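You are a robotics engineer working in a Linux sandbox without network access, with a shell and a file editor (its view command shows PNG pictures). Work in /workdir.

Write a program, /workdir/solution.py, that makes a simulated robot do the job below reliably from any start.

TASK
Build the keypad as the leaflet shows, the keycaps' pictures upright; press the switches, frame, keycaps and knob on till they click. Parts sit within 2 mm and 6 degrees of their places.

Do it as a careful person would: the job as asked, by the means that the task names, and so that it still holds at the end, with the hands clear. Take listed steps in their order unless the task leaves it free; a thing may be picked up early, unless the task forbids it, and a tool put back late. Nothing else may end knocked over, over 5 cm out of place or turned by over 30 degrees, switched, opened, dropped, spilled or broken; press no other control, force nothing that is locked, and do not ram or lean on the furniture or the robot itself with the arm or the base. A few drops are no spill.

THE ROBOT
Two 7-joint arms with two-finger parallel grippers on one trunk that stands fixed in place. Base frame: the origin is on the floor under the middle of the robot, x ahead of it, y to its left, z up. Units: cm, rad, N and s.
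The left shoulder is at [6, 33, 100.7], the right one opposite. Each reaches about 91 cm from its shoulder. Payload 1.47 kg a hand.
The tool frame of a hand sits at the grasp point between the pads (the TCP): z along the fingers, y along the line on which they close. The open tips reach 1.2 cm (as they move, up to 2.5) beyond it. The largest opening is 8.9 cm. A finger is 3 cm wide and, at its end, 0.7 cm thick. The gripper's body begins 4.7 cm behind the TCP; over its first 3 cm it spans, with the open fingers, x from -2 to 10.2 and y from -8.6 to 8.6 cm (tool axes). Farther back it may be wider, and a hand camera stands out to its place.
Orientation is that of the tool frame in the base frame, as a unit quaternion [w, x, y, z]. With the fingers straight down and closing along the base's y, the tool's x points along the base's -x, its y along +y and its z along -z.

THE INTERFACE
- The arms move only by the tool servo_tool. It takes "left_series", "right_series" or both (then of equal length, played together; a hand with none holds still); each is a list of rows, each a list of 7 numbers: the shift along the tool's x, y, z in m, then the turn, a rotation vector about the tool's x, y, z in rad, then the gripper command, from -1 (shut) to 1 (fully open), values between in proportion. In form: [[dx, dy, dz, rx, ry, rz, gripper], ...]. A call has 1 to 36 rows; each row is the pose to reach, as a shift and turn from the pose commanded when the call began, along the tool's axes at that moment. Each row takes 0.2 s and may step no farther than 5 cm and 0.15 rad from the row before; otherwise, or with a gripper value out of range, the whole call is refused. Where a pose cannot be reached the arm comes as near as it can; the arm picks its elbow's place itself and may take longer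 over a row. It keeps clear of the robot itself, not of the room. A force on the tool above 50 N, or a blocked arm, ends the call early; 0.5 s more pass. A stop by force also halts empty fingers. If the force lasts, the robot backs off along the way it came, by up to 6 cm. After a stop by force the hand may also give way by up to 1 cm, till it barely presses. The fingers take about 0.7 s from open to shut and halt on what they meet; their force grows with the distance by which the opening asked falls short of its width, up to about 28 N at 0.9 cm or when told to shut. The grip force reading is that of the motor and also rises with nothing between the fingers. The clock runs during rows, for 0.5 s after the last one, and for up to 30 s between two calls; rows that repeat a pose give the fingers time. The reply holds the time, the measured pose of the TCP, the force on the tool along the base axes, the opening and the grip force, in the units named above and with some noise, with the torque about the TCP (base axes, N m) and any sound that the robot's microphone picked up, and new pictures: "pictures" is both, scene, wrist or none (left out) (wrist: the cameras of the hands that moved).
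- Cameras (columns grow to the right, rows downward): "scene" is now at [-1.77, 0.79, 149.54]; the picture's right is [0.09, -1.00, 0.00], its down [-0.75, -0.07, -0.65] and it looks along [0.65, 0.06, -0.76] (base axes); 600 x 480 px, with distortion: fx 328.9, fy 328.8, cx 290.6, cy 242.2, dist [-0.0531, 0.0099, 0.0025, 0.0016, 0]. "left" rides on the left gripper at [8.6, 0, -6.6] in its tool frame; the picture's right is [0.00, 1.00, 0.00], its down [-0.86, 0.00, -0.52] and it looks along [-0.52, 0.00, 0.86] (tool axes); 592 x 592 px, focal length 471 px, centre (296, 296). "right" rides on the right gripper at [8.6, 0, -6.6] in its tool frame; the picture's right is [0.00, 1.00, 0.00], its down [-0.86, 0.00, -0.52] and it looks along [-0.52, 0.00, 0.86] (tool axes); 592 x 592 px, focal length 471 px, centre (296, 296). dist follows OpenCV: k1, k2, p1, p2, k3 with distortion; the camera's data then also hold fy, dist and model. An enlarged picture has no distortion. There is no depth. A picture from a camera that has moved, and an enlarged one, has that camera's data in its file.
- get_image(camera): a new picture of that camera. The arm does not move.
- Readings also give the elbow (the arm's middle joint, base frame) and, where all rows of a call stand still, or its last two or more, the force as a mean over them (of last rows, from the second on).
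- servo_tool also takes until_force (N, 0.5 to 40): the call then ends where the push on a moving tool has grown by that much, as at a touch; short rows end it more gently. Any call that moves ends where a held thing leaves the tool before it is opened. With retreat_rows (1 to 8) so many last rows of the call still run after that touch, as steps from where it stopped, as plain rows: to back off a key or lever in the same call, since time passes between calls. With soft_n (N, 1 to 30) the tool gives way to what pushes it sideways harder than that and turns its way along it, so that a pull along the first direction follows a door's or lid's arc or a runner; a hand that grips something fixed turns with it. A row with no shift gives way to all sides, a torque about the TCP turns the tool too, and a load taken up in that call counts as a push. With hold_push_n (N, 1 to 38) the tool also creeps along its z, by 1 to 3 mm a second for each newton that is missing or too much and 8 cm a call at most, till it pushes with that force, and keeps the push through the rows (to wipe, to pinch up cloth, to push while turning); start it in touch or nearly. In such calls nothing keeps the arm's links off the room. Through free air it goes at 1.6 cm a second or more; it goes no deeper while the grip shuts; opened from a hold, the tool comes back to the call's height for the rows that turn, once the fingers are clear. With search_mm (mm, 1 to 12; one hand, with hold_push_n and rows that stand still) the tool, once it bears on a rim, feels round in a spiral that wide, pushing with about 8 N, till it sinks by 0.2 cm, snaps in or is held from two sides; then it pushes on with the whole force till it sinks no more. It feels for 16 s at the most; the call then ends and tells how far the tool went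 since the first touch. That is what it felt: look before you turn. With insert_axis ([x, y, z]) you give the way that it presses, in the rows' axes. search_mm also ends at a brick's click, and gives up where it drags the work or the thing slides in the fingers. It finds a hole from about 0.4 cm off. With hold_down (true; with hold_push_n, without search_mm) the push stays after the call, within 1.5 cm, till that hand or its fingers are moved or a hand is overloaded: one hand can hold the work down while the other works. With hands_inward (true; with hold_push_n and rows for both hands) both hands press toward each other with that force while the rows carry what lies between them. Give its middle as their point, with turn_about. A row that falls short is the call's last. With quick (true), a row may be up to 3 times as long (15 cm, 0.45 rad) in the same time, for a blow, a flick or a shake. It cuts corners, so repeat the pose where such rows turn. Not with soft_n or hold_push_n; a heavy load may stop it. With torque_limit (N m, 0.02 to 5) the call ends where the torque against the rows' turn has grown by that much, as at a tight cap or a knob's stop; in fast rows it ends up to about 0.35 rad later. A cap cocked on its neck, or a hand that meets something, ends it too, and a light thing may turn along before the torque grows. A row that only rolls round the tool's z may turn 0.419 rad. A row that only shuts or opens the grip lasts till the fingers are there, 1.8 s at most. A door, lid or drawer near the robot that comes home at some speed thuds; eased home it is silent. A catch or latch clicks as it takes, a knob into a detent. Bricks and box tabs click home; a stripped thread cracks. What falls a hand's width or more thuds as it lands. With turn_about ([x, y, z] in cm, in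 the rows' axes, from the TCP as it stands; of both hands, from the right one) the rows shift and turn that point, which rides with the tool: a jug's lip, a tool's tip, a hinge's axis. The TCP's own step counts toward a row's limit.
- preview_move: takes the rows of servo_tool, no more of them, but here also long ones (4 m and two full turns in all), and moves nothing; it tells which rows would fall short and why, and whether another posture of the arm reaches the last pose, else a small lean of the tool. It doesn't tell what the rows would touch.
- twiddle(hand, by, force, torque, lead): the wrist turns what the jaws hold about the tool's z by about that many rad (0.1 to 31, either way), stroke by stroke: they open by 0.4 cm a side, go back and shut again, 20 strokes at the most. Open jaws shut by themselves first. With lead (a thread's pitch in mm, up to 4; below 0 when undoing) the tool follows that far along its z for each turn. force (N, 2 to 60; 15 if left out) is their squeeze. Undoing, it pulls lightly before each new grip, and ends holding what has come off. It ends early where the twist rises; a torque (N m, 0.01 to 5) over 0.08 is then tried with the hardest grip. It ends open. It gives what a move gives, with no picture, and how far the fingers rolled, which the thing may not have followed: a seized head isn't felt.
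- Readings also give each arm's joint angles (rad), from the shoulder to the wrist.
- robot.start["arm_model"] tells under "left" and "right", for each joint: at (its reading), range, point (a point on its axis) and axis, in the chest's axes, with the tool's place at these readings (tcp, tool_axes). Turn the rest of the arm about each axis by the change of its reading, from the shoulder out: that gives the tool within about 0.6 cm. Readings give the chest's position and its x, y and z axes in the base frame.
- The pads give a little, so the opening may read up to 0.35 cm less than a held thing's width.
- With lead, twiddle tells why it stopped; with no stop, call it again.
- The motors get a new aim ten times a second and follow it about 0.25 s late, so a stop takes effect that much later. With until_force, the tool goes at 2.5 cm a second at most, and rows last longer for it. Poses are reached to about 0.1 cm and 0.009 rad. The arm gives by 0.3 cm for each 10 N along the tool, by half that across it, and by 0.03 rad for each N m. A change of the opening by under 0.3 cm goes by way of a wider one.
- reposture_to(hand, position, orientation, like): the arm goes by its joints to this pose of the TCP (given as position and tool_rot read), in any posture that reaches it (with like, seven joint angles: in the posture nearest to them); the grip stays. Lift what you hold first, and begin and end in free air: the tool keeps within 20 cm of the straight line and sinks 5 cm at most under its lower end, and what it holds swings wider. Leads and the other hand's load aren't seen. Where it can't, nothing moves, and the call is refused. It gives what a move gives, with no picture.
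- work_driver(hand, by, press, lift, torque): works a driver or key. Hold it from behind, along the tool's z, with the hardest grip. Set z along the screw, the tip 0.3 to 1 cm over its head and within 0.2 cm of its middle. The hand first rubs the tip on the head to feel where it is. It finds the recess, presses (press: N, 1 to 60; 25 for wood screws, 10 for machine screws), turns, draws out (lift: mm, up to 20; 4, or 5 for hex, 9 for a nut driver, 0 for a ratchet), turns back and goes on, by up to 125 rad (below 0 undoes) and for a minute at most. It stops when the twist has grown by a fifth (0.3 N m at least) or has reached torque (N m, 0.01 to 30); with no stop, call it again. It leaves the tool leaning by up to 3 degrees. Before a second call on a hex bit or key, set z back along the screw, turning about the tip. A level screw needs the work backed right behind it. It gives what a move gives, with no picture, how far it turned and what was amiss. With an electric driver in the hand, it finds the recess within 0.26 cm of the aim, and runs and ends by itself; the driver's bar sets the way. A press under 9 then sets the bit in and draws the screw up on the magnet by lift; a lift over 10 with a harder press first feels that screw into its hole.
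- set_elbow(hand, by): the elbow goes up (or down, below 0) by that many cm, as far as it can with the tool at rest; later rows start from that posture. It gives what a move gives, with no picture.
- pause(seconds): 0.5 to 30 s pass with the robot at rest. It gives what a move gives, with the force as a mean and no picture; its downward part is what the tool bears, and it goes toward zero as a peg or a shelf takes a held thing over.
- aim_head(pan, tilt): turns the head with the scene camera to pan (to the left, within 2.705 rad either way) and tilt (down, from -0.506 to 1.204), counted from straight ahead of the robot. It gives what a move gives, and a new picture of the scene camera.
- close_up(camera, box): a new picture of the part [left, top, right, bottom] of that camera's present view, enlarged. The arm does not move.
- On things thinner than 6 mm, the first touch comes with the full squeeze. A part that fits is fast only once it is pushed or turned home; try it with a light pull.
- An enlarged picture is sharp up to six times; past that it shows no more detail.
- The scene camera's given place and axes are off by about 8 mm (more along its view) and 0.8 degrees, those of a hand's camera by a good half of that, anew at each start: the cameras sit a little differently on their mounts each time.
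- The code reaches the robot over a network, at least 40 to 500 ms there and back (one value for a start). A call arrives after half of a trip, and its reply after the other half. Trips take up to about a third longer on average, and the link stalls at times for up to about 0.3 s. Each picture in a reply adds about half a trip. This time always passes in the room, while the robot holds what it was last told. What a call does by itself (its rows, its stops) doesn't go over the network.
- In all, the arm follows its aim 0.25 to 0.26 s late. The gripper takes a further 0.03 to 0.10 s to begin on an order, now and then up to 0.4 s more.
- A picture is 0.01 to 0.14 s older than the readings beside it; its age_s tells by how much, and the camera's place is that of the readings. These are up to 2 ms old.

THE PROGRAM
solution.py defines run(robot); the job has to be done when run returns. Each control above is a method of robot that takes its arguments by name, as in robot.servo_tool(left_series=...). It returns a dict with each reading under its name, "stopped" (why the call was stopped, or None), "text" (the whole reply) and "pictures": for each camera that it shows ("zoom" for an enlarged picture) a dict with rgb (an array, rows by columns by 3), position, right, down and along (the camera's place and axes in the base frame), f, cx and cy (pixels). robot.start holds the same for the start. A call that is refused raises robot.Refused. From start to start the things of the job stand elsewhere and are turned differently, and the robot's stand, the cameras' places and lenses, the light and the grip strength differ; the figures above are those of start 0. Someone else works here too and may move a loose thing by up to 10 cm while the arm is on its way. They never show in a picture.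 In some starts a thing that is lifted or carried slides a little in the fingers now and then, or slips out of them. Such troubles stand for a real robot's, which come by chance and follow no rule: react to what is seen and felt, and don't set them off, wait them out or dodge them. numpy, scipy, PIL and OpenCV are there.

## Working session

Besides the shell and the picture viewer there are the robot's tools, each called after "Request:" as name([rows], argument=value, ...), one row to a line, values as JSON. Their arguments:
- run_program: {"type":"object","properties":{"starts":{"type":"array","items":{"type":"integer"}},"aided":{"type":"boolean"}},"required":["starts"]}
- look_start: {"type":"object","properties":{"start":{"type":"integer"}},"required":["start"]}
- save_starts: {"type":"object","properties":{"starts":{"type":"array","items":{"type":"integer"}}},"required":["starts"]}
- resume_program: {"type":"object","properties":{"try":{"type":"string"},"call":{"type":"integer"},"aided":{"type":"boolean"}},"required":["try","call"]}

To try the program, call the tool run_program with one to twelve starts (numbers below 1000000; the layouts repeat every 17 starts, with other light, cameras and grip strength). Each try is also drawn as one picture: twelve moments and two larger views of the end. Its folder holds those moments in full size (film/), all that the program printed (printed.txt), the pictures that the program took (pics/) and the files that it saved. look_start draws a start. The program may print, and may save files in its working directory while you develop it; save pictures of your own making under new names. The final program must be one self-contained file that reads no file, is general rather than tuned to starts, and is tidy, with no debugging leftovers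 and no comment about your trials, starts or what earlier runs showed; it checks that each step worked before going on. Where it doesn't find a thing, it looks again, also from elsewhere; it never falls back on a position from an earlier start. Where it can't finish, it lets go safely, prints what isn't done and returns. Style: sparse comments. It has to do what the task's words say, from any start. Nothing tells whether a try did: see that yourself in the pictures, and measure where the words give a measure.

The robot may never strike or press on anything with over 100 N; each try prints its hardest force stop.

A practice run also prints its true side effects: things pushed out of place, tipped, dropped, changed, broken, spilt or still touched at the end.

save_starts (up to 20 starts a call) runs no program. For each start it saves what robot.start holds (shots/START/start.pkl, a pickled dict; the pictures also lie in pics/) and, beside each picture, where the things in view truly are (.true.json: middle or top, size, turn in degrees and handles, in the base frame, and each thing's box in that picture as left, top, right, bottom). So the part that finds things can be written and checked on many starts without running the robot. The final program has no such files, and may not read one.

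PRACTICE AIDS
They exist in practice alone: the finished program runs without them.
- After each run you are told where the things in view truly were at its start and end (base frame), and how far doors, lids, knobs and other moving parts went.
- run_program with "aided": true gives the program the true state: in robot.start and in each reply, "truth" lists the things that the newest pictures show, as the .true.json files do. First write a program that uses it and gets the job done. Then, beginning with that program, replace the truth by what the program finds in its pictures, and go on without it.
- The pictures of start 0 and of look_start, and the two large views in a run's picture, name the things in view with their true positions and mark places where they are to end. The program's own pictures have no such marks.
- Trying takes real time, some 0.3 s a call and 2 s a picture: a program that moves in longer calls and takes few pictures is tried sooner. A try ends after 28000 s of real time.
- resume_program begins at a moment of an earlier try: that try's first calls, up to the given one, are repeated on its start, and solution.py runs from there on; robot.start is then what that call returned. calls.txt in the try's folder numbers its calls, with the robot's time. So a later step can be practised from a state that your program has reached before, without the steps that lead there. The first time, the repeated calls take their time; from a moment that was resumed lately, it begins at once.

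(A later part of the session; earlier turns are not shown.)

```bash
cd /workdir && sed -n 520,1020p solution.py
```

```text
        model, chest = start["arm_model"][name], np.array(start["chest position"])
        self.side = 1 if name == "left" else -1
        self.zero, self.points = np.array(model["at"]), np.array(model["point"]) + chest
        self.axes = np.array(model["axis"]) / norm(model["axis"], 1)[:, None]
        self.end = pose(model["tcp"] + chest, Rotation.from_matrix(np.transpose(model["tool_axes"])).as_rotvec())
        self.shoulder, self.limits = self.points[0], (np.array(model["range"]) + (0.08, -0.08)).T
        self.tucks = (-0.1, 0.95) if name == "left" else (0.4, 1.4)

    def forward(self, q):
        """The tool's pose, its Jacobian and the tuck."""
        M, points, axes = np.eye(4), [], []
        for p, a, R in zip(self.points, self.axes, Rotation.from_rotvec(self.axes * (q - self.zero)[:, None]).as_matrix()):
            points.append(apply(M, p))
            axes.append(M[:3, :3] @ a)
            M = M @ np.r_[np.c_[R, p - R @ p], [[0, 0, 0, 1]]]
        T, elbow, line = M @ self.end, points[3] - self.shoulder, points[5] - self.shoulder
        across = np.cross(UP, line)
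        tuck = np.arctan2(-self.side * elbow @ across, elbow @ np.cross(line / norm(line), across))
        return T, np.vstack([np.cross(axes, T[:3, 3] - np.array(points)).T, np.transpose(axes)]), tuck

    def follow(self, q, T, tuck=None, rounds=2):
        """The joints at T by the least change from q, as the robot finds them, or with the given tuck."""
        for _ in range(rounds):
            now, J, angle = self.forward(q)
            error = np.r_[T[:3, 3] - now[:3, 3], rotvec(T @ inv(now))]
            if tuck is not None:
                slope = [(self.forward(q + d)[2] - angle) / 1e-3 for d in np.eye(7) * 1e-3]
                J, error = np.vstack([J, slope]), np.r_[error, tuck - angle]
            change = J.T @ np.linalg.solve(J @ J.T + 1e-3 * np.eye(len(J)), error)
            q = q + change / max(1, norm(change) / 0.4)
        return q

    def posture(self, T, tuck):
        """The joints at T with the elbow up and forward."""
        q = np.array([-self.side * self.bearing(T[:3, 3]), 0.6, 0, 1.6, 0, 1.0, 0])
        q[6] = wrap(self.side * (split(T)[1] - self.bearing(T[:3, 3])) - np.pi)
        q = self.follow(q, T, tuck, 9)
        if q[1] < 0:
            q[:3] = wrap(q[0] + np.pi), -q[1], wrap(q[2] + np.pi)
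        q[6] = wrap(q[6])
        return q

    def bearing(self, p):
        return float(np.arctan2(p[1] - self.shoulder[1], p[0] - self.shoulder[0]))

    def roll(self, T):
        """About the angle of the last joint at T."""
        return (self.side * (split(T)[1] - self.bearing(T[:3, 3])) + 0.4) % (2 * np.pi) - 2.8

    def wound_up(self, T):
        return abs(self.roll(T) - 0.1) > 2.8

    def slack(self, T):
        """How many cm of reach are to spare at T; below 0 it is out of reach."""
        v = T[:3, 3] - WRIST_BACK * T[:3, 2] - self.shoulder
        along = v @ T[:3, 2]
        stretch = np.hypot(along, norm(v - along * T[:3, 2]) - WRIST_SIDE)
        return min(ARM - stretch, stretch - 26)

    def within_reach(self, T, slack):
        for _ in range(80):
            if self.slack(T) >= slack:
                break
            far = norm((T[:3, 3] - self.shoulder)[:2]) > 45
            T = shift(*heading(self.bearing(T[:3, 3])) * (-0.5 if far else 0.5)) @ T
        return T


class Hand(Arm):
    def __init__(self, robot, name):
        super().__init__(robot.start, name)
        self.robot, self.name, self.mount, self.gains = robot, name, MOUNT, 1
        self.rest = tool_pose((56, 38, 102), 0.9) if name == "left" else tool_pose((50, -29, 106), -0.3)
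        self.lens = robot.start["pictures"][name]
        self.read(robot.start)
        self.gains = colour_gains(View(self.lens, self.tool, self.width, self))
        self.aim, self.opening, self.least = self.tool, self.width, np.inf
        self.clicks, self.parked, self.calibrated = 0, False, False

    def read(self, reply):
        w, x, y, z = reply[self.name + "_tool_rot"]
        self.tool = pose(reply[self.name + "_position"], Rotation.from_quat([x, y, z, w]).as_rotvec())
        self.width = reply[self.name + "_grip_width"]
        self.force = np.array(reply[self.name + "_ft_force"], float)
        self.joints = np.array(reply[self.name + "_joint angles"], float)
        self.stopped = reply.get("stopped")

    @property
    def gripping(self):
        return self.width > self.least

    def reposture(self, goal):
        """Goes to these joint angles in short stages, none of which lets the tool sink."""
        start, goal = self.joints, np.clip(goal, *self.limits)
        floor = min(self.tool[2, 3], self.forward(goal)[0][2, 3])
        stages = int(np.abs(goal - start)[:6].max() / 0.6) + 1
        for k in range(1, stages + 1):
            q = start + (goal - start) * k / stages
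            T = self.forward(q)[0]
            q = np.clip(self.follow(q, raised(T, max(0, floor - T[2, 3])), rounds=4), *self.limits)
            T = self.forward(q)[0]
            x, y, z, w = map(float, Rotation.from_matrix(T[:3, :3]).as_quat())
            self.read(self.robot.reposture_to(hand=self.name, position=T[:3, 3].tolist(), orientation=[w, x, y, z],
                                              like=q.tolist()))
            self.aim = self.tool
            if self.stopped:
                raise Trouble(f"the {self.name} arm is blocked ({self.stopped})")

    def set_tuck(self, tuck):
        """Swings the elbow toward this tuck, as far as the joints allow with the tool at rest."""
        now = self.forward(self.joints)[2]
        for share in (1, 0.75, 0.5, 0.25):
            q = self.follow(self.joints, self.aim, now + share * (tuck - now), 6)
            if np.abs(q - np.clip(q, *self.limits)).max() < 0.03:
                return self.reposture(q)

    def unfold(self, T):
        """Goes from any posture to T with the elbow forward; an elbow behind the shoulder comes over the inner side."""
        goal = self.posture(T, self.tucks[0] + 0.1)
        if self.joints[1] < 0 and self.side < 0:
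            turn = min(self.joints[0], goal[0])
            self.reposture(np.array([turn, 0, 0.6 - turn, 2.0, 0, 1.3, (self.joints[6] + goal[6]) / 2]))
        self.reposture(goal)

    def send(self, poses, **options):
        steps = [inv(self.aim) @ T for T in poses]
        grip = float(np.clip(self.opening / 4.44 - 1, -1, 1))
        rows = [[*map(float, S[:3, 3] / 100), *map(float, rotvec(S)), grip] for S in steps]
        reply = self.robot.servo_tool(**{self.name + "_series": rows}, **options)
        self.read(reply)
        self.clicks += any(word in str(reply.get("heard")) for word in ("snap", "click"))
        if "left the tool" in str(self.stopped):
            self.least = np.inf
        miss = inv(poses[-1]) @ self.tool
        arrived = not self.stopped and norm(miss[:3, 3]) < 0.6 and norm(rotvec(miss)) < 0.04
        if not arrived or "hold_push_n" in options:
            self.aim = self.tool
        else:
            # The joints land with some scatter, so the reading corrects the aim only in part.
            self.aim = poses[-1] @ pose(0.45 * miss[:3, 3], 0.45 * rotvec(miss))
        return arrived

    def play(self, poses, **options):
        """Goes through the poses; False if it was stopped or fell short."""
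        poses = poses + [poses[-1]] * 2
        while poses:
            n = 1
            while n < min(36, len(poses)) and norm(rotvec(inv(self.aim) @ poses[n])) < 2.9:
                n += 1
            if not self.send(poses[:n], **options) and (self.stopped or n == len(poses)):
                return False
            poses = poses[n:]
        return True

    def move(self, *targets, step=4.0, **options):
        return self.play(sum((glide(a, b, step) for a, b in zip((self.aim,) + targets, targets)), []), **options)

    def go(self, *targets, **options):
        if not self.move(*targets, **options) and (self.stopped or not self.move(targets[-1], **options)):
            raise Trouble(f"the {self.name} hand did not arrive ({self.stopped})")

    def pass_by(self, *targets):
        """Like go, but leaves out the targets at which the hand is already."""
        stops = [self.aim]
        for T in targets:
            if apart(T, stops[-1]) > 0.25:
                stops.append(T)
        if len(stops) > 1:
            self.go(*stops[1:])

    def route(self, T, step):
        """Poses on the way to T that keep the wrist off its stop, and the tucks that they would bring."""
        routes, laps = [], 0
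        for _ in range(2):
            poses, q, tucks = glide(self.aim, T, step, laps), self.joints, []
            for P in poses:
                q = self.follow(q, P)
                tucks.append(self.forward(q)[2])
            routes.append((abs(q[6]), poses, tucks))
            if abs(q[6]) < 2.9:
                break
            laps = -self.side * np.sign(q[6])
        return min(routes, key=lambda r: r[0])[1:]

    def travel(self, T, step=4.0, steer=None):
        """Goes to T through free air with the elbow in, away from the room; steer may change the way there."""
        if apart(T, self.aim) < 0.25:
            return
        poses, tucks = self.route(T, step)
        change = max(self.tucks[0] - min(tucks), min(0, self.tucks[1] - max(tucks)))
        if abs(change) > 0.05:
            if steer:
                self.move(raised(self.aim, 0.5 + 3 * min(0.6, abs(change))), step=1.5)
            self.set_tuck(tucks[0] + change + 0.08 * np.sign(change))
            poses, tucks = self.route(T, step)
            if min(tucks) < self.tucks[0] - 0.2 and not steer:
                return self.unfold(T)
        if not self.play(steer([self.aim] + poses) if steer else poses):
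            raise Trouble(f"the {self.name} hand did not get through ({self.stopped})")

    def settle(self, T, points, tolerance, height=0.08, tries=14):
        """Repeats a small move till the given points of the tool frame are sideways within the tolerance."""
        for k in range(tries):
            error = apply(self.tool, points) - apply(T, points)
            if norm(error[:, :2], 1).max() < tolerance * (1 + 0.06 * k) and abs(error[:, 2].mean()) < height:
                return True
            self.go(T)
        return False

    def open_to(self, width, rows=2):
        self.opening = width
        aim = self.aim
        self.send([aim] * rows)
        if not self.stopped:
            self.aim = aim

    def grip(self, width):
        self.open_to(width, 4)
        self.least = self.opening + np.clip((self.width - self.opening) / 2, 0.12, 0.3)

    def look(self, points=None):
        """A picture, enlarged so as to hold the given points."""
        if points is not None:
            q, full = apply(inv(self.tool @ self.mount), points), len(self.lens["rgb"])
            uv = np.clip([self.lens["cx"], self.lens["cy"]] + self.lens["f"] * q[:, :2] / np.maximum(q[:, 2:], 1), 0, full)
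            size = int(np.clip(np.ptp(uv, axis=0).max() + 8, full / 6 + 1, full))
            if size < 0.9 * full:
                left, top = (int(c) for c in np.clip((uv.min(0) + uv.max(0) - size) / 2, 0, full - size))
                reply = self.robot.close_up(camera=self.name, box=[left, top, left + size, top + size])
                return View(reply["pictures"]["zoom"], self.tool, self.width, self)
        return View(self.robot.get_image(camera=self.name)["pictures"][self.name], self.tool, self.width, self)


# ---------------------------------------------------------------- parts

TABLE, RACK = 72.0, 73.8


class Part:
    """A part of the keypad; at is its pose as last seen, and it looks the same after a turn by period.

    face holds points of its top that have its tint. grip is where the fingertips take it (x, z) and its width there.
    If it misses its seat, it rests higher by lip. It is pressed home, or let go with the fingertips at the height release."""

    def __init__(self, name, shape, size, period, face, tint, grip=None, seat=None, lip=None, release=None, force=8):
        self.name, self.shape, self.size, self.period = name, shape, size, period
        self.long, self.tint = size[0] > 5, np.array(tint)
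        xs = np.linspace(-5.5, 4, 9) if self.long else np.array([-1, 0, 1]) * face[0]
        self.face = np.array([(x, s * face[0], face[1]) for x in xs for s in (-1, 1)])
        self.grip, self.seat, self.lip, self.release, self.force = grip, seat, lip, release, force
        self.freedoms = PLANAR if period else (TX, TY)
        self.at, self.last, self.placed, self.tries = None, None, False, 0
        self.tilt, self.form, self.forms, self.floor = 0, self, [self], FLOOR

    @property
    def level(self):
        """Whether it lies flat on the table or on the rack."""
        return self.at[2, 2] > 0.9975 and min(abs(self.at[2, 3] - z) for z in (TABLE, RACK)) < 0.1

    @property
    def racked(self):
        return self.level and self.at[2, 3] > TABLE + 1

    @property
    def upright(self):
        return self.level and not self.form.tilt

    def tipping(self, shape, waist, *tilts):
        """Adds the forms in which it can lie, with its top tipped toward +x and its widest part over the origin."""
        for tilt in tilts:
            form, T = copy.copy(self), pose(rv=(0, np.radians(tilt), 0)) @ shift(z=-waist)
            T = shift(z=-apply(T, shape.points)[:, 2].min()) @ T
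            form.tilt, form.shape = tilt, shape.moved(T)
            form.face = apply(T, [(x, y, self.size[2] * 0.45) for x in (-0.4, 0, 0.4) for y in (-0.4, 0.4)])
            if tilt < 180 or self.period:
                form.period, form.freedoms = 2 * np.pi if tilt < 180 else np.pi / 2, PLANAR
            self.forms.append(form)
        return self

    def lose(self):
        self.at, self.last, self.placed = None, self.last if self.at is None else self.at, False

    def take_on(self, part):
        """Makes the fitted part a piece of this one."""
        self.shape = self.shape.plus(part.shape.moved(shift(*part.seat)))
        self.size = tuple(np.maximum(self.size, part.size + part.seat[2] * UP))
        self.grip, self.floor = (0, 0.4, self.size[1]), part.seat[2] + part.face[0, 2]
        if part.long:
            self.period = max(self.period, part.period)
        if part.name == "frame":
            self.face, self.tint = part.face + part.seat, part.tint

    def gap(self, P):
        """How far points of the part's frame are from its outline."""
        return norm(np.maximum(0, np.abs(P[..., :2]) - np.divide(self.size[:2], 2)), -1)

    def corners(self, T, margin=0.0):
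        length, width, height = self.size
        return apply(T, list(itertools.product((-length / 2 - margin, length / 2 + margin),
                                               (-width / 2 - margin, width / 2 + margin), (0, height))))

    def likeness(self, tint):
        # Brass is light or dark with the angle of the light.
        slack = (0.2, 0.04, 0.04) + np.abs(self.tint[[2, 1, 2]]) * (0.7, 0.3, 0.3)
        return np.exp(-0.5 * ((np.maximum(0, np.abs(tint - self.tint) - slack) / (0.3, 0.1, 0.12)) ** 2).sum(-1))

    def refit(self, T, views, reach=0.3):
        """The pose fitted to the views, and how well edges and colour agree."""
        T, agree = fit(self.shape, T, views, self.freedoms, reach)
        return T, agree * self.credit(T, views)

    def credit(self, T, views):
        """How much of the part the best of the views shows at T, and in how right a colour."""
        shown = [(view.sees(apply(T, self.shape.points)).mean(), view.tint(apply(T, self.face))) for view in views]
        glare = self.tint[0] + 0.3 if self.long and self.period > 4 else np.inf
        return max([min(1, share + 0.25) * max(self.likeness(tint), 0.8 * (tint[0] > glare))
                    for share, tint in shown if tint is not None] + [0.0])

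    def nearest(self, T, yaw):
        """Of the poses that look like T, the one that is turned most nearly to yaw."""
        turn = wrap(yaw - yaw_of(T))
        return T @ flat(0, 0, 0, round(turn / self.period) * self.period if self.period else turn)

    def facing(self, T):
        """The pose that looks like T and faces as the part did before."""
        return T if self.last is None else self.nearest(T, yaw_of(self.last))


def make_parts():
    """The parts in the leaflet's order."""
    half, whole, switch, knob = np.pi, 2 * np.pi, switch_shape(), knob_shape()
    parts = [
        Part("case", case_shape(), (15.11, 5.2, RIM), half, (2.08, RIM), (0.37, 0, 0)),
        Part("pad", slab(12.76, 2.54, 0.2), (12.76, 2.54, 0.2), half, (0.5, 0.2), (-0.56, -0.02, -0.05),
             (0, -0.12, 2.54), (0, 0, FLOOR), 1.8, RIM + 0.1),
        Part("board", board_shape(), (12.87, 2.6, 2.2), whole, (0.9, 0.14), (-0.1, -0.42, 0.2),
             (SHAFT - 0.6, 0.22, 1.21), (0, 0, 0.71), 1.0, 1.57),
        Part("plate", plate_shape(), (13.67, 3.61, 0.26), whole, (1.25, 0.26), (0.2, 0.17, 0.52),
             (0, -0.12, 3.61), (0, 0, 1.45), 1.45, RIM + 0.1)]
    parts += [Part("switch", switch, (1.565, 1.565, 1.61), half / 2, (0.58, 1.03), (-0.68, 0, -0.03),
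                   (0.7, 0.6, 1.565), (x, 0, 1.2), 0.51, force=18).tipping(switch, 0.77, 78, 90, 135) for x in KEYS]
    parts.append(Part("frame", frame_shape(), (15.26, 5.39, 0.9), half, (2.0, 0.9), (0.15, 0.11, 0.18),
                      (0, 0.25, 5.39), (0, 0, 1.44), 0.28))
    parts += [Part(icon, cap_shape(icon), (1.85, 1.85, CAP_TOP), whole, (0.63, CAP_TOP), CAP_TINTS[icon],
                   (0.7, 0.15, 1.85), (x, 0, 2.38), 0.43).tipping(cap_shape(), 0.3, 105, 180) for icon, x in zip(ICONS, KEYS)]
    return parts + [Part("knob", knob, (2.1, 2.1, 1.75), 0, (0.55, 1.75), (-0.05, 0.22, 0.6),
                         (0.3, 0.9, 2.1), (SHAFT, 0, 1.9), 1.0).tipping(knob, 0.87, 90, 180)]


# ---------------------------------------------------------------- finding things

ICON_MATCH = 0.74


def peaks(score, count, radius, floor=0.0):
    """The highest separate maxima, as (row, column)."""
    score, found = score.astype(np.float32), []
    while len(found) < count and score.max() > floor:
        row, column = np.unravel_index(score.argmax(), score.shape)
        found.append((row, column))
        cv2.circle(score, (int(column), int(row)), int(radius), float(floor), -1)
    return found


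def search(part, view, centre, span, count=2):
    """Likely poses of the part standing level within span of the centre, from the directions of edges."""
    shape, top, cell = part.shape, part.face[0, 2], 0.2 if part.long else 0.05
    n, half = 2 * int(span / cell) + 1, int((1.3 if part.long else 2.5) * shape.radius / cell)
    xs = (np.arange(n + 2 * half) - n // 2 - half) * cell
    image, valid = view.rectify(shift(*centre + top * UP), xs, xs)
    smooth = cv2.GaussianBlur(image, (0, 0), 0.5 if part.long else 1.0)
    gx, gy = (cv2.Sobel(smooth, cv2.CV_32F, a, 1 - a) / 8 for a in (1, 0))
    xx, yy, xy = (gx * gx).sum(2), (gy * gy).sum(2), (gx * gy).sum(2)
    c, s = (cv2.GaussianBlur(m / (xx + yy + 0.001) * valid, (0, 0), 0.7) for m in (yy - xx, -2 * xy))
    maps = [(c * np.cos(a) + s * np.sin(a)).astype(np.float32) for a in np.arange(16) * np.pi / 8]
    colour = (part.likeness(tints(image - view.grey)) * valid).astype(np.float32) if part.long else None

    def shifted(layers, P):
        total = np.zeros((n, n), np.float32)
        for layer, (x, y) in zip(layers, np.clip(np.rint((P - centre)[:, :2] / cell).astype(int) + half, 0, 2 * half)):
            total += layer[y:y + n, x:x + n]
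        return total / len(P)

    best, turn = np.zeros((n, n), np.float32), np.zeros((n, n))
    for yaw in np.arange(0, max(part.period, 0.01), 0.05 if part.long else 0.1):
        T = flat(*centre, yaw)
        weights = np.cumsum(shape.weights * ~hidden(shape.points, apply(inv(T), view.cam[:3, 3]), shape.solids))
        k = np.searchsorted(weights, np.linspace(0.005, 0.995, 100) * weights[-1])
        P, Q = (view.onto(apply(T, shape.points[k] + d * shape.tangents[k]), centre[2] + top) for d in (0, 0.01))
        score = shifted([maps[a] for a in np.rint(np.arctan2(*(Q - P).T[1::-1]) * 16 / np.pi).astype(int) % 16], P)
        if part.long:
            score *= shifted(itertools.repeat(colour), apply(T, part.face))
        turn[score > best], best = yaw, np.maximum(best, score)
    return [flat(*centre + (xs[c + half], xs[r + half], 0), turn[r, c]) for r, c in peaks(best, count, 0.8 / cell, 0.1)]


def find(part, view, centre, span):
    """The best match of the part in the view, standing level within span of the centre: its pose and a score."""
    if part.name in ICONS and not part.tilt:
        icon, T, score = read_icon(view, centre, span)
        return (part.refit(T, [view], 0.15)[0], score) if icon == part.name and score > ICON_MATCH else (None, 0.0)
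    flips = (0, np.pi) if part.period > 4 else (0,)
    found = [part.refit(T @ flat(0, 0, 0, flip), [view]) for T in search(part, view, centre, span) for flip in flips]
    return max(found + [(None, 0.0)], key=lambda f: f[1])


def tumble(form, T, views):
    """Like refit, for a part that may lean on something; it takes views from several sides."""
    level = form.refit(T, views, 0.2)
    if level[1] > 0.8:
        return level
    turns, middle = (RX, RY, RZ) if form.period else (RX, RY), shift(z=form.face[0, 2] / 2)
    for freedoms, reach in (((TX, TY, TZ), 0.8), (turns + (TX, TY, TZ), 0.3), ((TX, TY, TZ) + turns, 0.2)) * 2:
        T, agree = fit(form.shape, T, views, freedoms, reach, pivot=T @ middle)
    score = agree * form.credit(T, views)
    return (T, score) if score > level[1] + 0.1 and T[2, 2] > 0.8 else level


def perch(part, place, views, others):
    """Like find for a long part near the place, which may have landed across other things."""
    def refine(T, stages):
        for freedoms, reach in stages:
            T, agree = fit(part.shape, T, views, freedoms, reach, others)
        P = apply(T, part.shape.points)
        room = min([P[:, 2].min() - TABLE] + [shape.distance(apply(inv(S), P)).min() for shape, S in others])
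        return T, agree * part.credit(T, views) * (1 if room > -0.25 else 0.6)

    def spots(form, z):
        found = sorted((find(form, view, np.r_[place[:2], z], 5) for view in views), key=lambda f: -f[1])
        return [T for T, _ in found if T is not None]

    stages = (((TZ, TY, TX), 1.0), ((RY, RZ, TZ, TY, TX), 0.6), ((RX, TZ, TY, TX, RY, RZ), 0.5), ((TX, RY, RZ, TY, TZ, RX), 0.3))
    flips = [flat(0, 0, 0, flip) for flip in ((0, np.pi) if part.period > 4 else (0,))]
    level = [refine(T @ flip, [(PLANAR, 0.3)]) for z in (TABLE, RACK) for T in spots(part, z) for flip in flips]
    level, found = max(level + [(shift(), 0.0)], key=lambda f: f[1]), []
    for roll in (0, -0.55, 0.55, -1.1, 1.1):
        if max(score for _, score in found + [level]) < 0.88:
            form, R = copy.copy(part), pose(rv=(roll, 0, 0))
            form.shape, form.face = part.shape.moved(R), apply(R, part.face)
            found += [refine(T @ pose(rv=(0, pitch, 0)) @ R @ flip, stages)
                      for T in spots(form, TABLE + 1)[:1 if roll else 2] for pitch in (-0.16, 0, 0.16) for flip in flips]
    found.sort(key=lambda f: -f[1])
    T, score = max([(None, 0.0)] + found + [refine(T, stages[1:]) for T, _ in found[:3]], key=lambda f: f[1])
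    return level if score < level[1] + 0.06 or apart(T, part.nearest(level[0], yaw_of(T))) < 0.4 else (T, score)


def surroundings(place):
    return place + np.array(list(itertools.product((-2, 2), (-2, 2), (0, 1.8))))


def recognise(kinds, views, place):
    """The small part that lies near the place, upright or not: its kind, form, pose and score."""
    patch = place + np.array([(x, y, 0.9) for x in np.linspace(-1, 1, 9) for y in np.linspace(-1, 1, 9)])
    colours = np.vstack([tints(view.sample(view.project(patch)[0], view.log) - view.grey) for view in views])
    best = (-np.inf, None, None, None, 0.0)
    for part in kinds:
        for form in part.forms if (part.likeness(colours) > 0.5).mean() > 0.12 else ():
            starts = [T for T, _ in (find(form, view, place, 1.2) for view in views) if T is not None]
            if starts:
                T, score = max((form.refit(T, views, 0.2) for T in starts), key=lambda f: f[1])
                if len(views) > 1:
                    T, score = tumble(form, T, views)
                # Of two forms that both fit, the one that explains more edges is right.
                edges = sum(Edges(form.shape, T, view, 0.05).weight.sum() for view in views)
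                best = max(best, ((score - 0.4) * edges ** 0.5, part, form, T, score), key=lambda b: b[0])
                if score > 0.85 and part.period:
                    break
    return best[1:]


def patch_scores(part, views, spots, lookalikes):
    """How much of the part's colour all the views show at each spot; within the lookalikes' corners it counts little."""
    scores = []
    for view in views:
        uv, depth = view.project(spots)
        tint, scale = tints(view.log - view.grey), view.f / np.median(depth)
        match = np.float32(part.likeness(tint) ** 4 * (tint[..., 0] > part.tint[0] - 0.55))
        for kind, size in ((cv2.MORPH_OPEN, 0.15), (cv2.MORPH_CLOSE, 0.9)):
            match = cv2.morphologyEx(match, kind, cv2.getStructuringElement(cv2.MORPH_ELLIPSE, (int(size * scale) | 1,) * 2))
        known = np.zeros(match.shape, np.float32)
        for corners in lookalikes:
            cv2.fillConvexPoly(known, cv2.convexHull(np.rint(view.project(corners)[0]).astype(np.int32)), 0.7)
        columns, rows = np.clip(np.rint(uv), 0, len(match) - 1).astype(int).T
        scores.append(np.where(view.sees(spots), cv2.GaussianBlur(match * (1 - known), (0, 0), 0.5 * scale)[rows, columns], 0.3))
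    return (np.mean(scores, 0) + np.min(scores, 0)) / 2


@functools.cache
def icon_template(icon, yaw, cell):
    image, fine = np.zeros((2 * int(0.66 / cell) * 4 + 4,) * 2, np.float32), cell / 4
    turn = flat(0, 0, 0, yaw)[:2, :2]
    cv2.fillPoly(image, [np.rint(np.array(c) @ turn.T / 100 / fine + len(image) / 2 - 0.5).astype(np.int32) for c in ICONS[icon]], 1)
    return cv2.GaussianBlur(cv2.resize(image, None, fx=0.25, fy=0.25, interpolation=cv2.INTER_AREA), (0, 0), 0.7)


def read_icon(view, centre, span):
    """The keycap picture that fits best near the centre: its name, the cap's pose and the correlation."""
    cell = 0.04
    xs = np.arange(-span - 0.7, span + 0.7, cell)
    image = view.rectify(shift(*centre + CAP_TOP * UP), xs, xs)[0]
    white = np.exp(image - view.grey).min(2).astype(np.float32)
```

```bash
cd /workdir && sed -n 1020,1500p solution.py
```

```text
    white = np.exp(image - view.grey).min(2).astype(np.float32)
    found = []
    for icon, yaw in itertools.product(ICONS, np.arange(60) * np.pi / 30):
        template = icon_template(icon, yaw, cell)
        _, score, _, (column, row) = cv2.minMaxLoc(cv2.matchTemplate(white, template, cv2.TM_CCOEFF_NORMED))
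        half = len(template) // 2
        found.append((icon, flat(*centre + (xs[column + half], xs[row + half], 0), yaw), score))
    return max(found, key=lambda f: f[2])


def wooden(tint):
    return (tint[..., 1] > 0.1) & (tint[..., 2] > 0.08) & (tint[..., 2] < 0.7)


def large(mask, cell):
    """The patches of the mask that are larger than any small part."""
    _, labels, stats, _ = cv2.connectedComponentsWithStats(mask.astype(np.uint8), connectivity=4)
    return mask & (stats[labels, cv2.CC_STAT_AREA] * cell ** 2 > 10)


def standouts(view, outlines, thorough=False):
    """Small things that stand out from the table, outside the outlines: (place, score)."""
    cell, span = 0.2, 52
    origin, xs = np.r_[view.tool[:2, 3] - span, TABLE + 0.8], np.arange(0, 2 * span, cell)
    image, valid = view.rectify(shift(*origin), xs, xs)
    image = np.where(valid[..., None], image - view.grey, 0)
    ground = cv2.medianBlur(np.clip(image * 100 + 128, 0, 255).astype(np.uint8), 31).astype(np.float32) / 100 - 1.28
    odd = np.minimum(1, norm(tints(image - ground) / (0.55, 0.3, 0.3), 2)).astype(np.float32)
    if not thorough:
        odd[large(wooden(tints(image)), cell)] = 0
    for corners in outlines:
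        cv2.fillConvexPoly(odd, cv2.convexHull(np.rint((view.onto(corners, origin[2]) - origin)[:, :2] / cell).astype(np.int32)), 0)
    radius = np.hypot(*np.mgrid[-14:15, -14:15]) * cell
    disc, ring = radius < 0.9, (radius > 1.8) & (radius < 2.7)
    score = cv2.filter2D(odd, -1, disc / disc.sum() - ring / ring.sum())
    score *= np.exp(-0.5 * ((tints(ground) / (0.6, 0.2, 0.2)) ** 2).sum(2))
    score *= cv2.erode(valid.astype(np.uint8), disc.astype(np.uint8))
    score = cv2.GaussianBlur(score, (0, 0), 1.5)
    return [(np.r_[origin[:2] + (xs[c], xs[r]), TABLE], score[r, c])
            for r, c in peaks(score, 25, 2 / cell, 0.3 if thorough else 0.42)]


def strip_evidence(view, T):
    """Above 0 where the view shows the case's brass strip on the -y side of T, below 0 where it speaks against that."""
    total, eye = 0.0, apply(inv(T), view.cam[:3, 3])
    for side in (-1, 1):
        if side * eye[1] - 2.6 > 0.3 * eye[2]:
            tones = [view.tint(apply(T, [(x, 2.6 * side, 0.8) for x in xs]))
                     for xs in (np.linspace(-4, 4, 9), (-6.5, -6, -5.5), (5.5, 6, 6.5))]
            if all(t is not None for t in tones) and max(tones[1][2], tones[2][2]) < 0.15:
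                total -= side * (tones[0][2] - (tones[1][2] + tones[2][2]) / 2 - 0.15)
    return total


class Bench:
    """A map of the table: where fixed things stand, and how far the parts were spread."""
    CELL, SIZE = 0.25, 480

    def __init__(self, hub, views):
        self.origin = np.r_[hub[:2] - self.CELL * self.SIZE / 2, TABLE + 0.4]
        xs, seen, wood = np.arange(self.SIZE) * self.CELL, 0, 0
        for view in views:
            image, valid = view.rectify(shift(*self.origin), xs, xs)
            seen, wood = seen + valid, wood + (valid & wooden(tints(image - view.grey)))
        self.fixed = large(wood >= 0.4 * seen, self.CELL)

    def cells(self, P):
        return np.clip(np.rint((P - self.origin)[..., :2] / self.CELL), 0, self.SIZE - 1).astype(np.int32)

    def distances(self, blocked):
        """A function that tells how far points are from the blocked cells; it is below 0 inside them."""
        field = sum(s * self.CELL * cv2.distanceTransform(m.astype(np.uint8), cv2.DIST_L2, 5)
                    for s, m in ((1, ~blocked), (-1, blocked)))
        return lambda P: field[self.cells(P)[..., 1], self.cells(P)[..., 0]]

    def covered(self, outlines):
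        mask = np.zeros(self.fixed.shape, np.uint8)
        for corners in outlines:
            cv2.fillConvexPoly(mask, cv2.convexHull(self.cells(corners)), 1)
        return mask > 0

    def room(self, outlines=()):
        return self.distances(self.fixed | self.covered(outlines))

    def depth(self, points):
        return self.distances(~self.covered([points]))


# ---------------------------------------------------------------- grasps

GAP, PINCH = 1.4, 4.0


class Grasp:
    """A way to hold a part: the tool's pose in the part's frame, and the part's width between the fingers.

    A grasp that is not square turns the part as the fingers shut. rest is the tool's pose for setting the part down."""

    def __init__(self, tool, width, risk=0.0, square=True):
        self.tool, self.rest, self.width, self.risk, self.square = tool, tool, width, abs(risk), square
        inner, outer = (width + GAP) / 2, (width + GAP) / 2 + 4.2
        self.fingers = mirrored([(x, inner + y, z) for x in np.linspace(-1.3, 1.3, 5) for y in (0, 0.7) for z in (2.15, 1.2)])
        self.corners = mirrored([(x, inner + 0.35, tip_length(width) - 0.4) for x in (-1.1, 1.1)])
        self.back = mirrored([(-1.5, inner + 0.5, z) for z in (0, -2.5)]
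                             + [(-2, y, z) for y in (0, outer / 2, outer) for z in (-4.7, -8)])
        self.body = mirrored([(-2, outer, -4.7), (10.2, 4, -4.7), (12, 3, -8), (-4, 4, -25), (4, 4, -25)])


def mirrored(points):
    return np.vstack([points, np.multiply(points, (1, -1, 1))])


def upright_grasp(x, y, z, yaw, width, risk=0.0, square=True):
    return Grasp(tool_pose((x, y, z + tip_length(width)), yaw), width, risk, square)


def corner_grasp(z, yaw, lean, width, square=True):
    """A grasp with those corners of the fingertips that lie away from the camera."""
    T = tool_pose((0, 0, 0), yaw, lean)
    return Grasp(shift(*z * UP - apply(T, (-1.1, 0, tip_length(width) - 0.4))) @ T, width, lean, square)


def fitting_grasps(part):
    """The grasps with which the part can be fitted."""
    x, z, width = part.grip
    z = max(z, TABLE - part.at[2, 3])
    return [upright_grasp(x, 0, z, yaw, width) for yaw in ((0,) if part.name == "board" else (0, np.pi))]


def across_grasps(part):
    """Upright grasps across a long part, however it slopes. A steep one is stood on its edge, and set down leaning."""
    (_, z, width), roll, grasps = part.grip, np.arcsin(part.at[2, 1]), []
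    span = width * np.cos(roll) + part.size[2] * abs(np.sin(roll))
    for x, yaw in itertools.product(np.linspace(-6, 6, 13), yaw_of(part.at) + np.array([0, np.pi])):
        under = apply(part.at, mirrored([(x - 0.5, width / 2, 0), (x + 0.5, width / 2, 0)]))
        middle, tips = apply(part.at, (x, 0, part.size[2] / 2)), max(TABLE, under[:, 2].min() + z)
        grasp = Grasp(inv(part.at) @ tool_pose((*middle[:2], tips + tip_length(span)), yaw), span, 0, abs(roll) < 0.5)
        grasp.rest = pose(rv=(roll - np.clip(roll, -0.4, 0.4), 0, 0)) @ grasp.tool
        grasps.append(grasp)
    return grasps


def moving_grasps(part):
    """The grasps with which the part can be put elsewhere; leaning ones reach farther."""
    if part.name == "case" and part.floor < LEDGE:
        return [upright_grasp(x, y, part.floor + 0.14, yaw, 1.25)
                for x in (0, -2.7, 2.7) for y in (-1.975, 1.975) for yaw in (0, np.pi)]
    if part.name == "board":
        return [upright_grasp(SHAFT + x, 0, z, yaw, width, risk)
                for z, width, risk in ((0.22, 1.21, 0), (0.75, 0.6, 2 * part.level)) for x in (-0.6, 0.6) for yaw in (0, np.pi)]
    if part.name == "frame":
        xs, leans = ([0], np.arange(4) / 10) if part.level else ([0, -3, 3], np.arange(-3, 4) / 10)
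        grasps = [] if part.level else across_grasps(part)
        for x, y, yaw, lean in itertools.product(xs, (-1.97, 1.97), (0, np.pi), leans):
            wall = pose((x, y, 0.35 - lean * part.racked), (np.sign(y) * -lean, 0, 0))
            grasps.append(Grasp(wall @ upright_grasp(0, 0, 0, yaw, 1.45).tool, 1.45, lean))
        return grasps
    if part.long:
        return across_grasps(part)
    grasps, step = [], np.pi / 8
    symmetry = np.pi if part.form.tilt % 180 else np.pi / 2 if part.period else step
    for yaw in np.arange(16) * step:
        square = abs(wrap(yaw, symmetry)) < 0.01
        width = part.grip[2] if square else 2 * np.abs(part.form.shape.points @ heading(yaw + np.pi / 2)).max()
        grasps += [upright_grasp(*x * heading(yaw)[:2], min(part.grip[1], 0.4), yaw, width, 0, square) for x in (-0.7, 0, 0.7)]
        grasps += [corner_grasp(0.52, yaw, -lean, width, square) for lean in (0.7, 0.85, 1.0)]
    return grasps


def righting_grasps(part):
    """The grasps from which a swing of the hand tips a fallen part toward upright."""
    yaws = np.arange(4) * np.pi / 2 if part.form.tilt == 180 else [np.pi]
    return [corner_grasp(0.95, yaw, 0.2, part.grip[2]) for yaw in yaws]


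def pinches(keypad, spot):
    """Tool poses from which the fingers can shut on a spot over the keypad, each as deep as the keypad lets them."""
    swept = mirrored([(x, y, 0) for x in np.linspace(-1.5, 1.5, 11) for y in np.linspace(0.6, PINCH / 2 + 0.7, 8)])
    poses = []
    for yaw, offset in itertools.product(np.arange(8) * np.pi / 8, (0, -1, 1)):
        T = flat(*spot[:2], spot[2] - 0.8, yaw) @ shift(offset)
        while keypad.distance(apply(T, swept)).min() < 0.12:
            T = raised(T, 0.05)
        poses.append(T @ tool_pose((0, 0, tip_length(2)), 0))
    return poses


# ---------------------------------------------------------------- the job

CRUISE = TABLE + 11
SAFE, POSSIBLE = 10, 40  # limits for the cost of a grasp
STRAY = 5.0  # how far from its site the keypad may be worked on
# Sockets along a part, and the parts that would catch in them if they passed right underneath.
MATES = {"board": ([SHAFT], ["knob"]), "plate": (KEYS, ["switch"]), "switch": ([0], list(ICONS))}
# Where a part that is laid in is felt, and how the fingers are turned there.
FEELS = {"pad": ((-4.3, 4.3), 0), "board": ((-4.3, 2.3), 0), "plate": ((-5.5, 3.2), np.pi / 2)}


class Job:
    """The hand at work holds the load at the pose held, in its tool frame. The case takes on each fitted part."""

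    def __init__(self, robot):
        self.mishaps = (Trouble, robot.Refused, ValueError)
        self.hands = [Hand(robot, "left"), Hand(robot, "right")]
        self.parts = make_parts()
        self.case, self.loose = self.parts[0], self.parts[1:]
        self.bench = self.area = self.on_table = self.inside = self.rack = self.site = self.load = self.held = None
        self.tried = []
        self.hand = right = self.hands[1]
        ahead = 68 * heading(robot.start["head pan, tilt"][0])
        self.hub = right.shoulder + heading(right.bearing(ahead)) * min(54, norm((ahead - right.shoulder)[:2]))
        self.hub[2] = TABLE + 28

    # ------------------------------------------------------------ moving about

    def park(self):
        hand = self.hand
        if not hand.parked:
            hand.opening = 2.0
            self.fly(self.inward(raised(hand.aim, max(0, TABLE + 20 - hand.aim[2, 3]))))
            hand.unfold(hand.rest)
            hand.parked = True

    def use(self, hand):
        """Makes this the working hand; the other one waits aside."""
        if hand is not self.hand:
            self.park()
            self.hand = hand
        if hand.parked:
            hand.parked = False
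            hand.unfold(hand.within_reach(tool_pose(self.hub - 6 * UP, hand.bearing(self.hub) + 0.6 * hand.side), 8))
        if not hand.calibrated:
            self.set_camera()

    def inward(self, T):
        """A pose near T at which the hand can turn without leaving the area that is known to be open."""
        for _ in range(12):
            if self.inside is None or self.inside(T[:3, 3]) > 4:
                break
            way = (self.hub - T[:3, 3]) * (1, 1, 0)
            T = shift(*way / max(1, norm(way))) @ T
        return self.hand.within_reach(T, 1.5)

    def fly(self, T):
        """Takes the empty hand to T over everything."""
        hand = self.hand
        start, end = (raised(P, max(0, CRUISE - P[2, 3])) for P in (hand.aim, T))
        hand.pass_by(hand.within_reach(start, 0.5), self.inward(start))
        hand.travel(self.inward(end))
        hand.pass_by(hand.within_reach(end, min(0.5, hand.slack(T))), T)

    def easier(self, T):
        """T, or T with the fingers swapped if the wrist has less far to turn for that."""
        hand = self.hand
        return min((T, T @ flat(0, 0, 0, np.pi)), key=lambda P: abs(hand.roll(P) - hand.joints[6]) + 9 * hand.wound_up(P))

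    def headroom(self, T):
        """By how much the load and the fingers clear everything with the tool at T, less a margin."""
        things = np.vstack([apply(p.at, p.form.shape.points[::2]) for p in self.known(self.load)])
        fingers = mirrored([(-1.5, 2, 2.5), (1.5, 2, 2.5), (-2, 2, -1), (-2, 4, -4.7)])
        points = apply(T, np.vstack([apply(self.held, self.load.form.shape.points[::9]), fingers]))
        near = norm(things[:, None, :2] - points[:, :2], 2) < 3.5
        ground = RACK if self.case.at is not None else TABLE + self.case.size[2] + 0.3
        return min(points[:, 2].min() - ground, (points[:, 2] - things[:, 2:])[near].min(initial=np.inf)) - 0.6

    def mate_gap(self, poses):
        """How near the load's sockets come to their mates on this way, seen from above."""
        xs, names = MATES.get(self.load.name, ([0], []))
        mates = np.reshape([p.at[:2, 3] for p in self.known() if p.name in names], (-1, 2))
        way = np.array([apply(P @ self.held, [(x, 0, 0) for x in xs])[:, :2] for P in poses])
        way = np.vstack([way] + [way[:-1] * s + way[1:] * (1 - s) for s in np.arange(1, 8) / 8])
        return norm(way[:, :, None] - mates, 3).min(initial=0.9)

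    def steer(self, poses):
        """Bends a way round the load's mates, and lifts it just over what lies there."""
        k = np.arange(len(poses))
        phase, (dx, dy) = np.pi * k / k[-1], (poses[-1] - poses[0])[:2, 3]
        aside, ways = heading(np.arctan2(dx, -dy)) * min(4, 0.4 * k[-1]), []
        for a, b in itertools.product(np.linspace(-1, 1, 9), np.linspace(-0.4, 0.4, 5)):
            way = [shift(*aside * d) @ P for P, d in zip(poses, a * np.sin(phase) + b * np.sin(2 * phase))]
            ways.append((abs(a) + abs(b) - 20 * self.mate_gap(way) - 20 * min(0.5, *map(self.hand.slack, way)), way))
        poses = min(ways, key=lambda w: w[0])[1]
        floors = np.array([P[2, 3] - min(0, self.headroom(P)) for P in poses])
        poses = [raised(P, z - P[2, 3]) for P, z in zip(poses, (floors - 1.2 * np.abs(k[:, None] - k)).max(1))]
        return glide(self.hand.aim, poses[0], 1.5) + poses[1:]

    def carry(self, T):
        """Takes the load to T, low over the table."""
        hand = self.hand
        hand.go(raised(hand.aim, max(0.5, -self.headroom(hand.aim))), step=1.0)
        for stop in (self.inward(hand.aim), self.inward(T), T):
            if apart(raised(stop, (hand.aim - stop)[2, 3]), hand.aim) > 0.3:
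                hand.travel(raised(stop, -self.headroom(stop)), 2.5, self.steer)
        hand.go(T, step=1.0)

    # ------------------------------------------------------------ finding the parts

    def known(self, but=None):
        return [p for p in [self.case] + self.loose if p.at is not None and p is not but]

    def missing(self):
        """One small part of each kind that is still to be found."""
        return list({p.name: p for p in self.loose[::-1] if p.at is None and not p.long}.values())

    def doubt_small(self, but=None):
        """After a bump, any small part may have been moved into the way."""
        for part in self.known(but):
            if not part.long:
                part.lose()

    def outlines(self, but=None, margin=0.0):
        return [p.corners(p.at, margin) for p in self.known(but)]

    def rack_outline(self, margin=0.0):
        return apply(self.rack, mirrored([(side * (5.5 + margin), 15.5 + margin, 0) for side in (-1, 1)]))

    def mark_area(self):
        """The table is sure to be there between the parts, and the air to be free between them and the robot."""
        self.area = np.vstack(self.outlines() + ([] if self.area is None else [self.area]))
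        self.on_table = self.bench.depth(self.area)
        self.inside = self.bench.depth(np.vstack([self.area, self.hub] + [h.shoulder for h in self.hands]))

    def look_from(self, T, points=None):
        self.hand.opening = 8.9
        self.fly(min((T @ flat(0, 0, 0, turn) for turn in (0, 0.1, -0.1, 0.2, -0.2, 0.35, -0.35)), key=self.hand.wound_up))
        return self.hand.look(points)

    def look_at(self, place, turns, back, height, points=None):
        """Views of a place from several sides, as far as the hand gets round it."""
        views = []
        for yaw in self.hand.bearing(place) + self.hand.side * np.array(turns):
            T = self.inward(tool_pose((*(place - back * heading(yaw))[:2], TABLE + height), yaw))
            dx, dy, _ = place - T[:3, 3]
            views.append(self.look_from(tool_pose(T[:3, 3], np.arctan2(dy, dx)), points))
        return views

    def look_round(self, place, count):
        yaws = self.hand.bearing(place) + self.hand.side * (0.2 + 2 * np.pi * np.arange(count) / (count + 0.4))
        return [self.look_from(tool_pose(place, yaw)) for yaw in yaws]

    def spot_long(self, part, views, levels, best=0.5):
        """Searches the views for a long part, away from those that are known; one that fell may lie on the case."""
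        others = [p for p in self.known(part) if p.long and (part.last is None or p is not self.case)]
        for view in views:
            for z in levels:
                T, score = find(part, view, np.r_[view.tool[:2, 3] - 14 * view.tool[:2, 0], z], 32)
                if score > best and norm(T[:2, 3]) > 44 and all(norm((T - p.at)[:2, 3]) > 2.5 for p in others):
                    best, part.at = score, part.facing(T)
            if best > 0.8:
                break

    def study(self, part, place):
        """Looks at a long part near the place from all round, to tell how it lies."""
        views = self.look_at(place, (0.2, 1.7, 3.1, 4.6), 5, 14)
        T, score = perch(part, place, views, [] if part is self.case else [(self.case.shape, self.case.at)])
        part.at = None if score < 0.5 else part.facing(T)

    def follow_rack(self, part):
        """Where a part has moved and still lies on the rack, the rack has moved with all that is on it."""
        if self.rack is not None and part.racked and abs(part.last[2, 3] - RACK) < 0.01 and apart(part.at, part.last) > 2:
            motion = part.at @ inv(part.last)
            self.rack = motion @ self.rack
            for other in self.known(part):
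                if other.racked:
                    other.at = motion @ other.at

    def spot_small(self, views, thorough=False):
        """Takes a close look at everything small in the views that is not yet known."""
        outlines = self.outlines(margin=0.3 if thorough else 0.8)
        marks = sorted(((score, k, place) for k, view in enumerate(views)
                        for place, score in standouts(view, outlines, thorough)), key=lambda m: -m[0])
        places = []
        for _, k, place in marks:
            reachable = min(norm((place - h.shoulder)[:2]) for h in self.hands) < 89
            likely = norm(place[:2]) > 44 and norm(place - self.case.at[:3, 3]) < 50
            if reachable and (likely or thorough) and all(norm(place - other) > 1.8 for _, other in places):
                places.append((k, place))
        for batch in (places[:13], places[13:24]):
            doubts = []
            for k, place in sorted(batch, key=lambda m: -m[0]):
                if self.missing():
                    view = self.look_from(views[k].tool, surroundings(place))
                    part, form, T, score = recognise(self.missing(), [view], place)
                    if score > 0.75 and not form.tilt:
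                        self.note(part, form, T)
                    elif score > 0.35:
                        doubts.append((score, T[:3, 3]))
            for _, place in sorted(doubts, key=lambda d: -d[0])[:5]:
                if self.missing() and self.vacant(place):
                    self.examine(place)

    def vacant(self, place):
        return self.aside(place) > 0.2 and all(norm((place - p.at[:3, 3])[:2]) > 1.2 for p in self.known())

    def aside(self, place):
        """How far the place is from the keypad."""
        return self.case.gap(apply(inv(self.case.at), place))

    def note(self, part, form, T):
        if self.vacant(T[:3, 3]):
            part.at, part.form = T, form

    def examine(self, place):
        """Looks at a small thing from three sides, to tell what it is and how it lies."""
        place = np.r_[place[:2], TABLE]
        part, form, T, score = recognise(self.missing(), self.look_at(place, (0, 1.7, -1.7), 3, 9, surroundings(place)), place)
        if score > 0.55:
            self.note(part, form, T)

    def locate(self, part):
        """Looks for a part from several places, first around where it should be."""
        alike = [p.at[:3, 3] for p in self.known(self.case) if p.long == part.long]
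        near = np.mean(alike + [self.hub], 0) if part.last is None else part.last[:3, 3]
        for k, place in enumerate([near, self.hub, near] + [self.hub + 16 * heading(a) for a in np.arange(4) * np.pi / 2]):
            self.use(min(self.workers(), key=lambda h: norm(place - h.shoulder)))
            T = self.inward(self.hand.within_reach(tool_pose((*place[:2], TABLE + 24), 0), 4))
            views = self.look_round(T[:3, 3], 8 if k == 1 else 5)
            if part.long:
                self.spot_long(part, views, (TABLE, RACK, TABLE + 1), 0.3 if part.last is None else {0: 0.6, 2: 0.9}.get(k, 0.3))
                self.study(part, place if part.at is None else part.at[:3, 3])
            else:
                self.spot_small(views, k > 1)
                fallen = part.at is None and part.last is not None and k % 2 == 0 and (k or self.aside(near) < 6)
                if fallen and self.pick_off(part):
                    return None
            if part.at is not None:
                self.follow_rack(part)
                return self.mark_area()
        raise Stuck(f"the {part.name} is not found")

    def set_camera(self):
        """Finds how the hand's camera sits, from views all round the case."""
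        hand, case, views = self.hand, self.case, []
        for k in range(6):
            place = apply(case.at, (3.0 * (k % 3 - 1), 0, 16 if k % 2 else 10))
            views.append(self.look_from(hand.within_reach(tool_pose(place, hand.bearing(place) + hand.side * (0.3 + k)), 1.5)))
        case.lose()
        case.at = calibrate(hand, case.shape, case.last, views)
        hand.calibrated = True
        return views

    def face_case(self, views):
        """Turns the case's frame so that the brass strip is at its front."""
        if sum(strip_evidence(view, self.case.at) for view in views) < 0:
            self.case.at = self.case.at @ flat(0, 0, 0, np.pi)

    def survey(self):
        left, right = self.hands
        left.unfold(left.rest)
        left.parked = True
        right.unfold(tool_pose(self.hub, right.bearing(self.hub) - 0.2))
        for offset in (0, 4, 12, -12):
            try:
                views = self.look_round(self.hub + offset * heading(right.bearing(self.hub) + np.pi / 2), 8)
                self.spot_long(self.case, views, (TABLE,))
                if self.case.at is not None:
                    close = self.set_camera()
                    break
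            except self.mishaps as trouble:
                print(trouble)
        else:
            raise Stuck("the case is not found")
        self.face_case(views + close)
        self.bench = Bench(self.hub, views + close)
        for part in self.loose:
            if part.long:
                self.spot_long(part, views[::-1], (RACK,))
        self.mark_area()
        self.attempt(self.spot_small, views)
        self.mark_area()

    def see_keypad(self, view, others=()):
        """Brings the keypad's pose up to date."""
        case = self.case
        T, agree = fit(case.shape, case.at, [view], others=others)
        if agree < (0.35 if apart(T, case.at) < 0.25 else 0.55):
            T, agree = fit_widely(case.shape, case.at, view, others=others)
            if agree < 0.55:
                case.lose()
                raise Trouble("the keypad is not where it was")
        case.at = T
```

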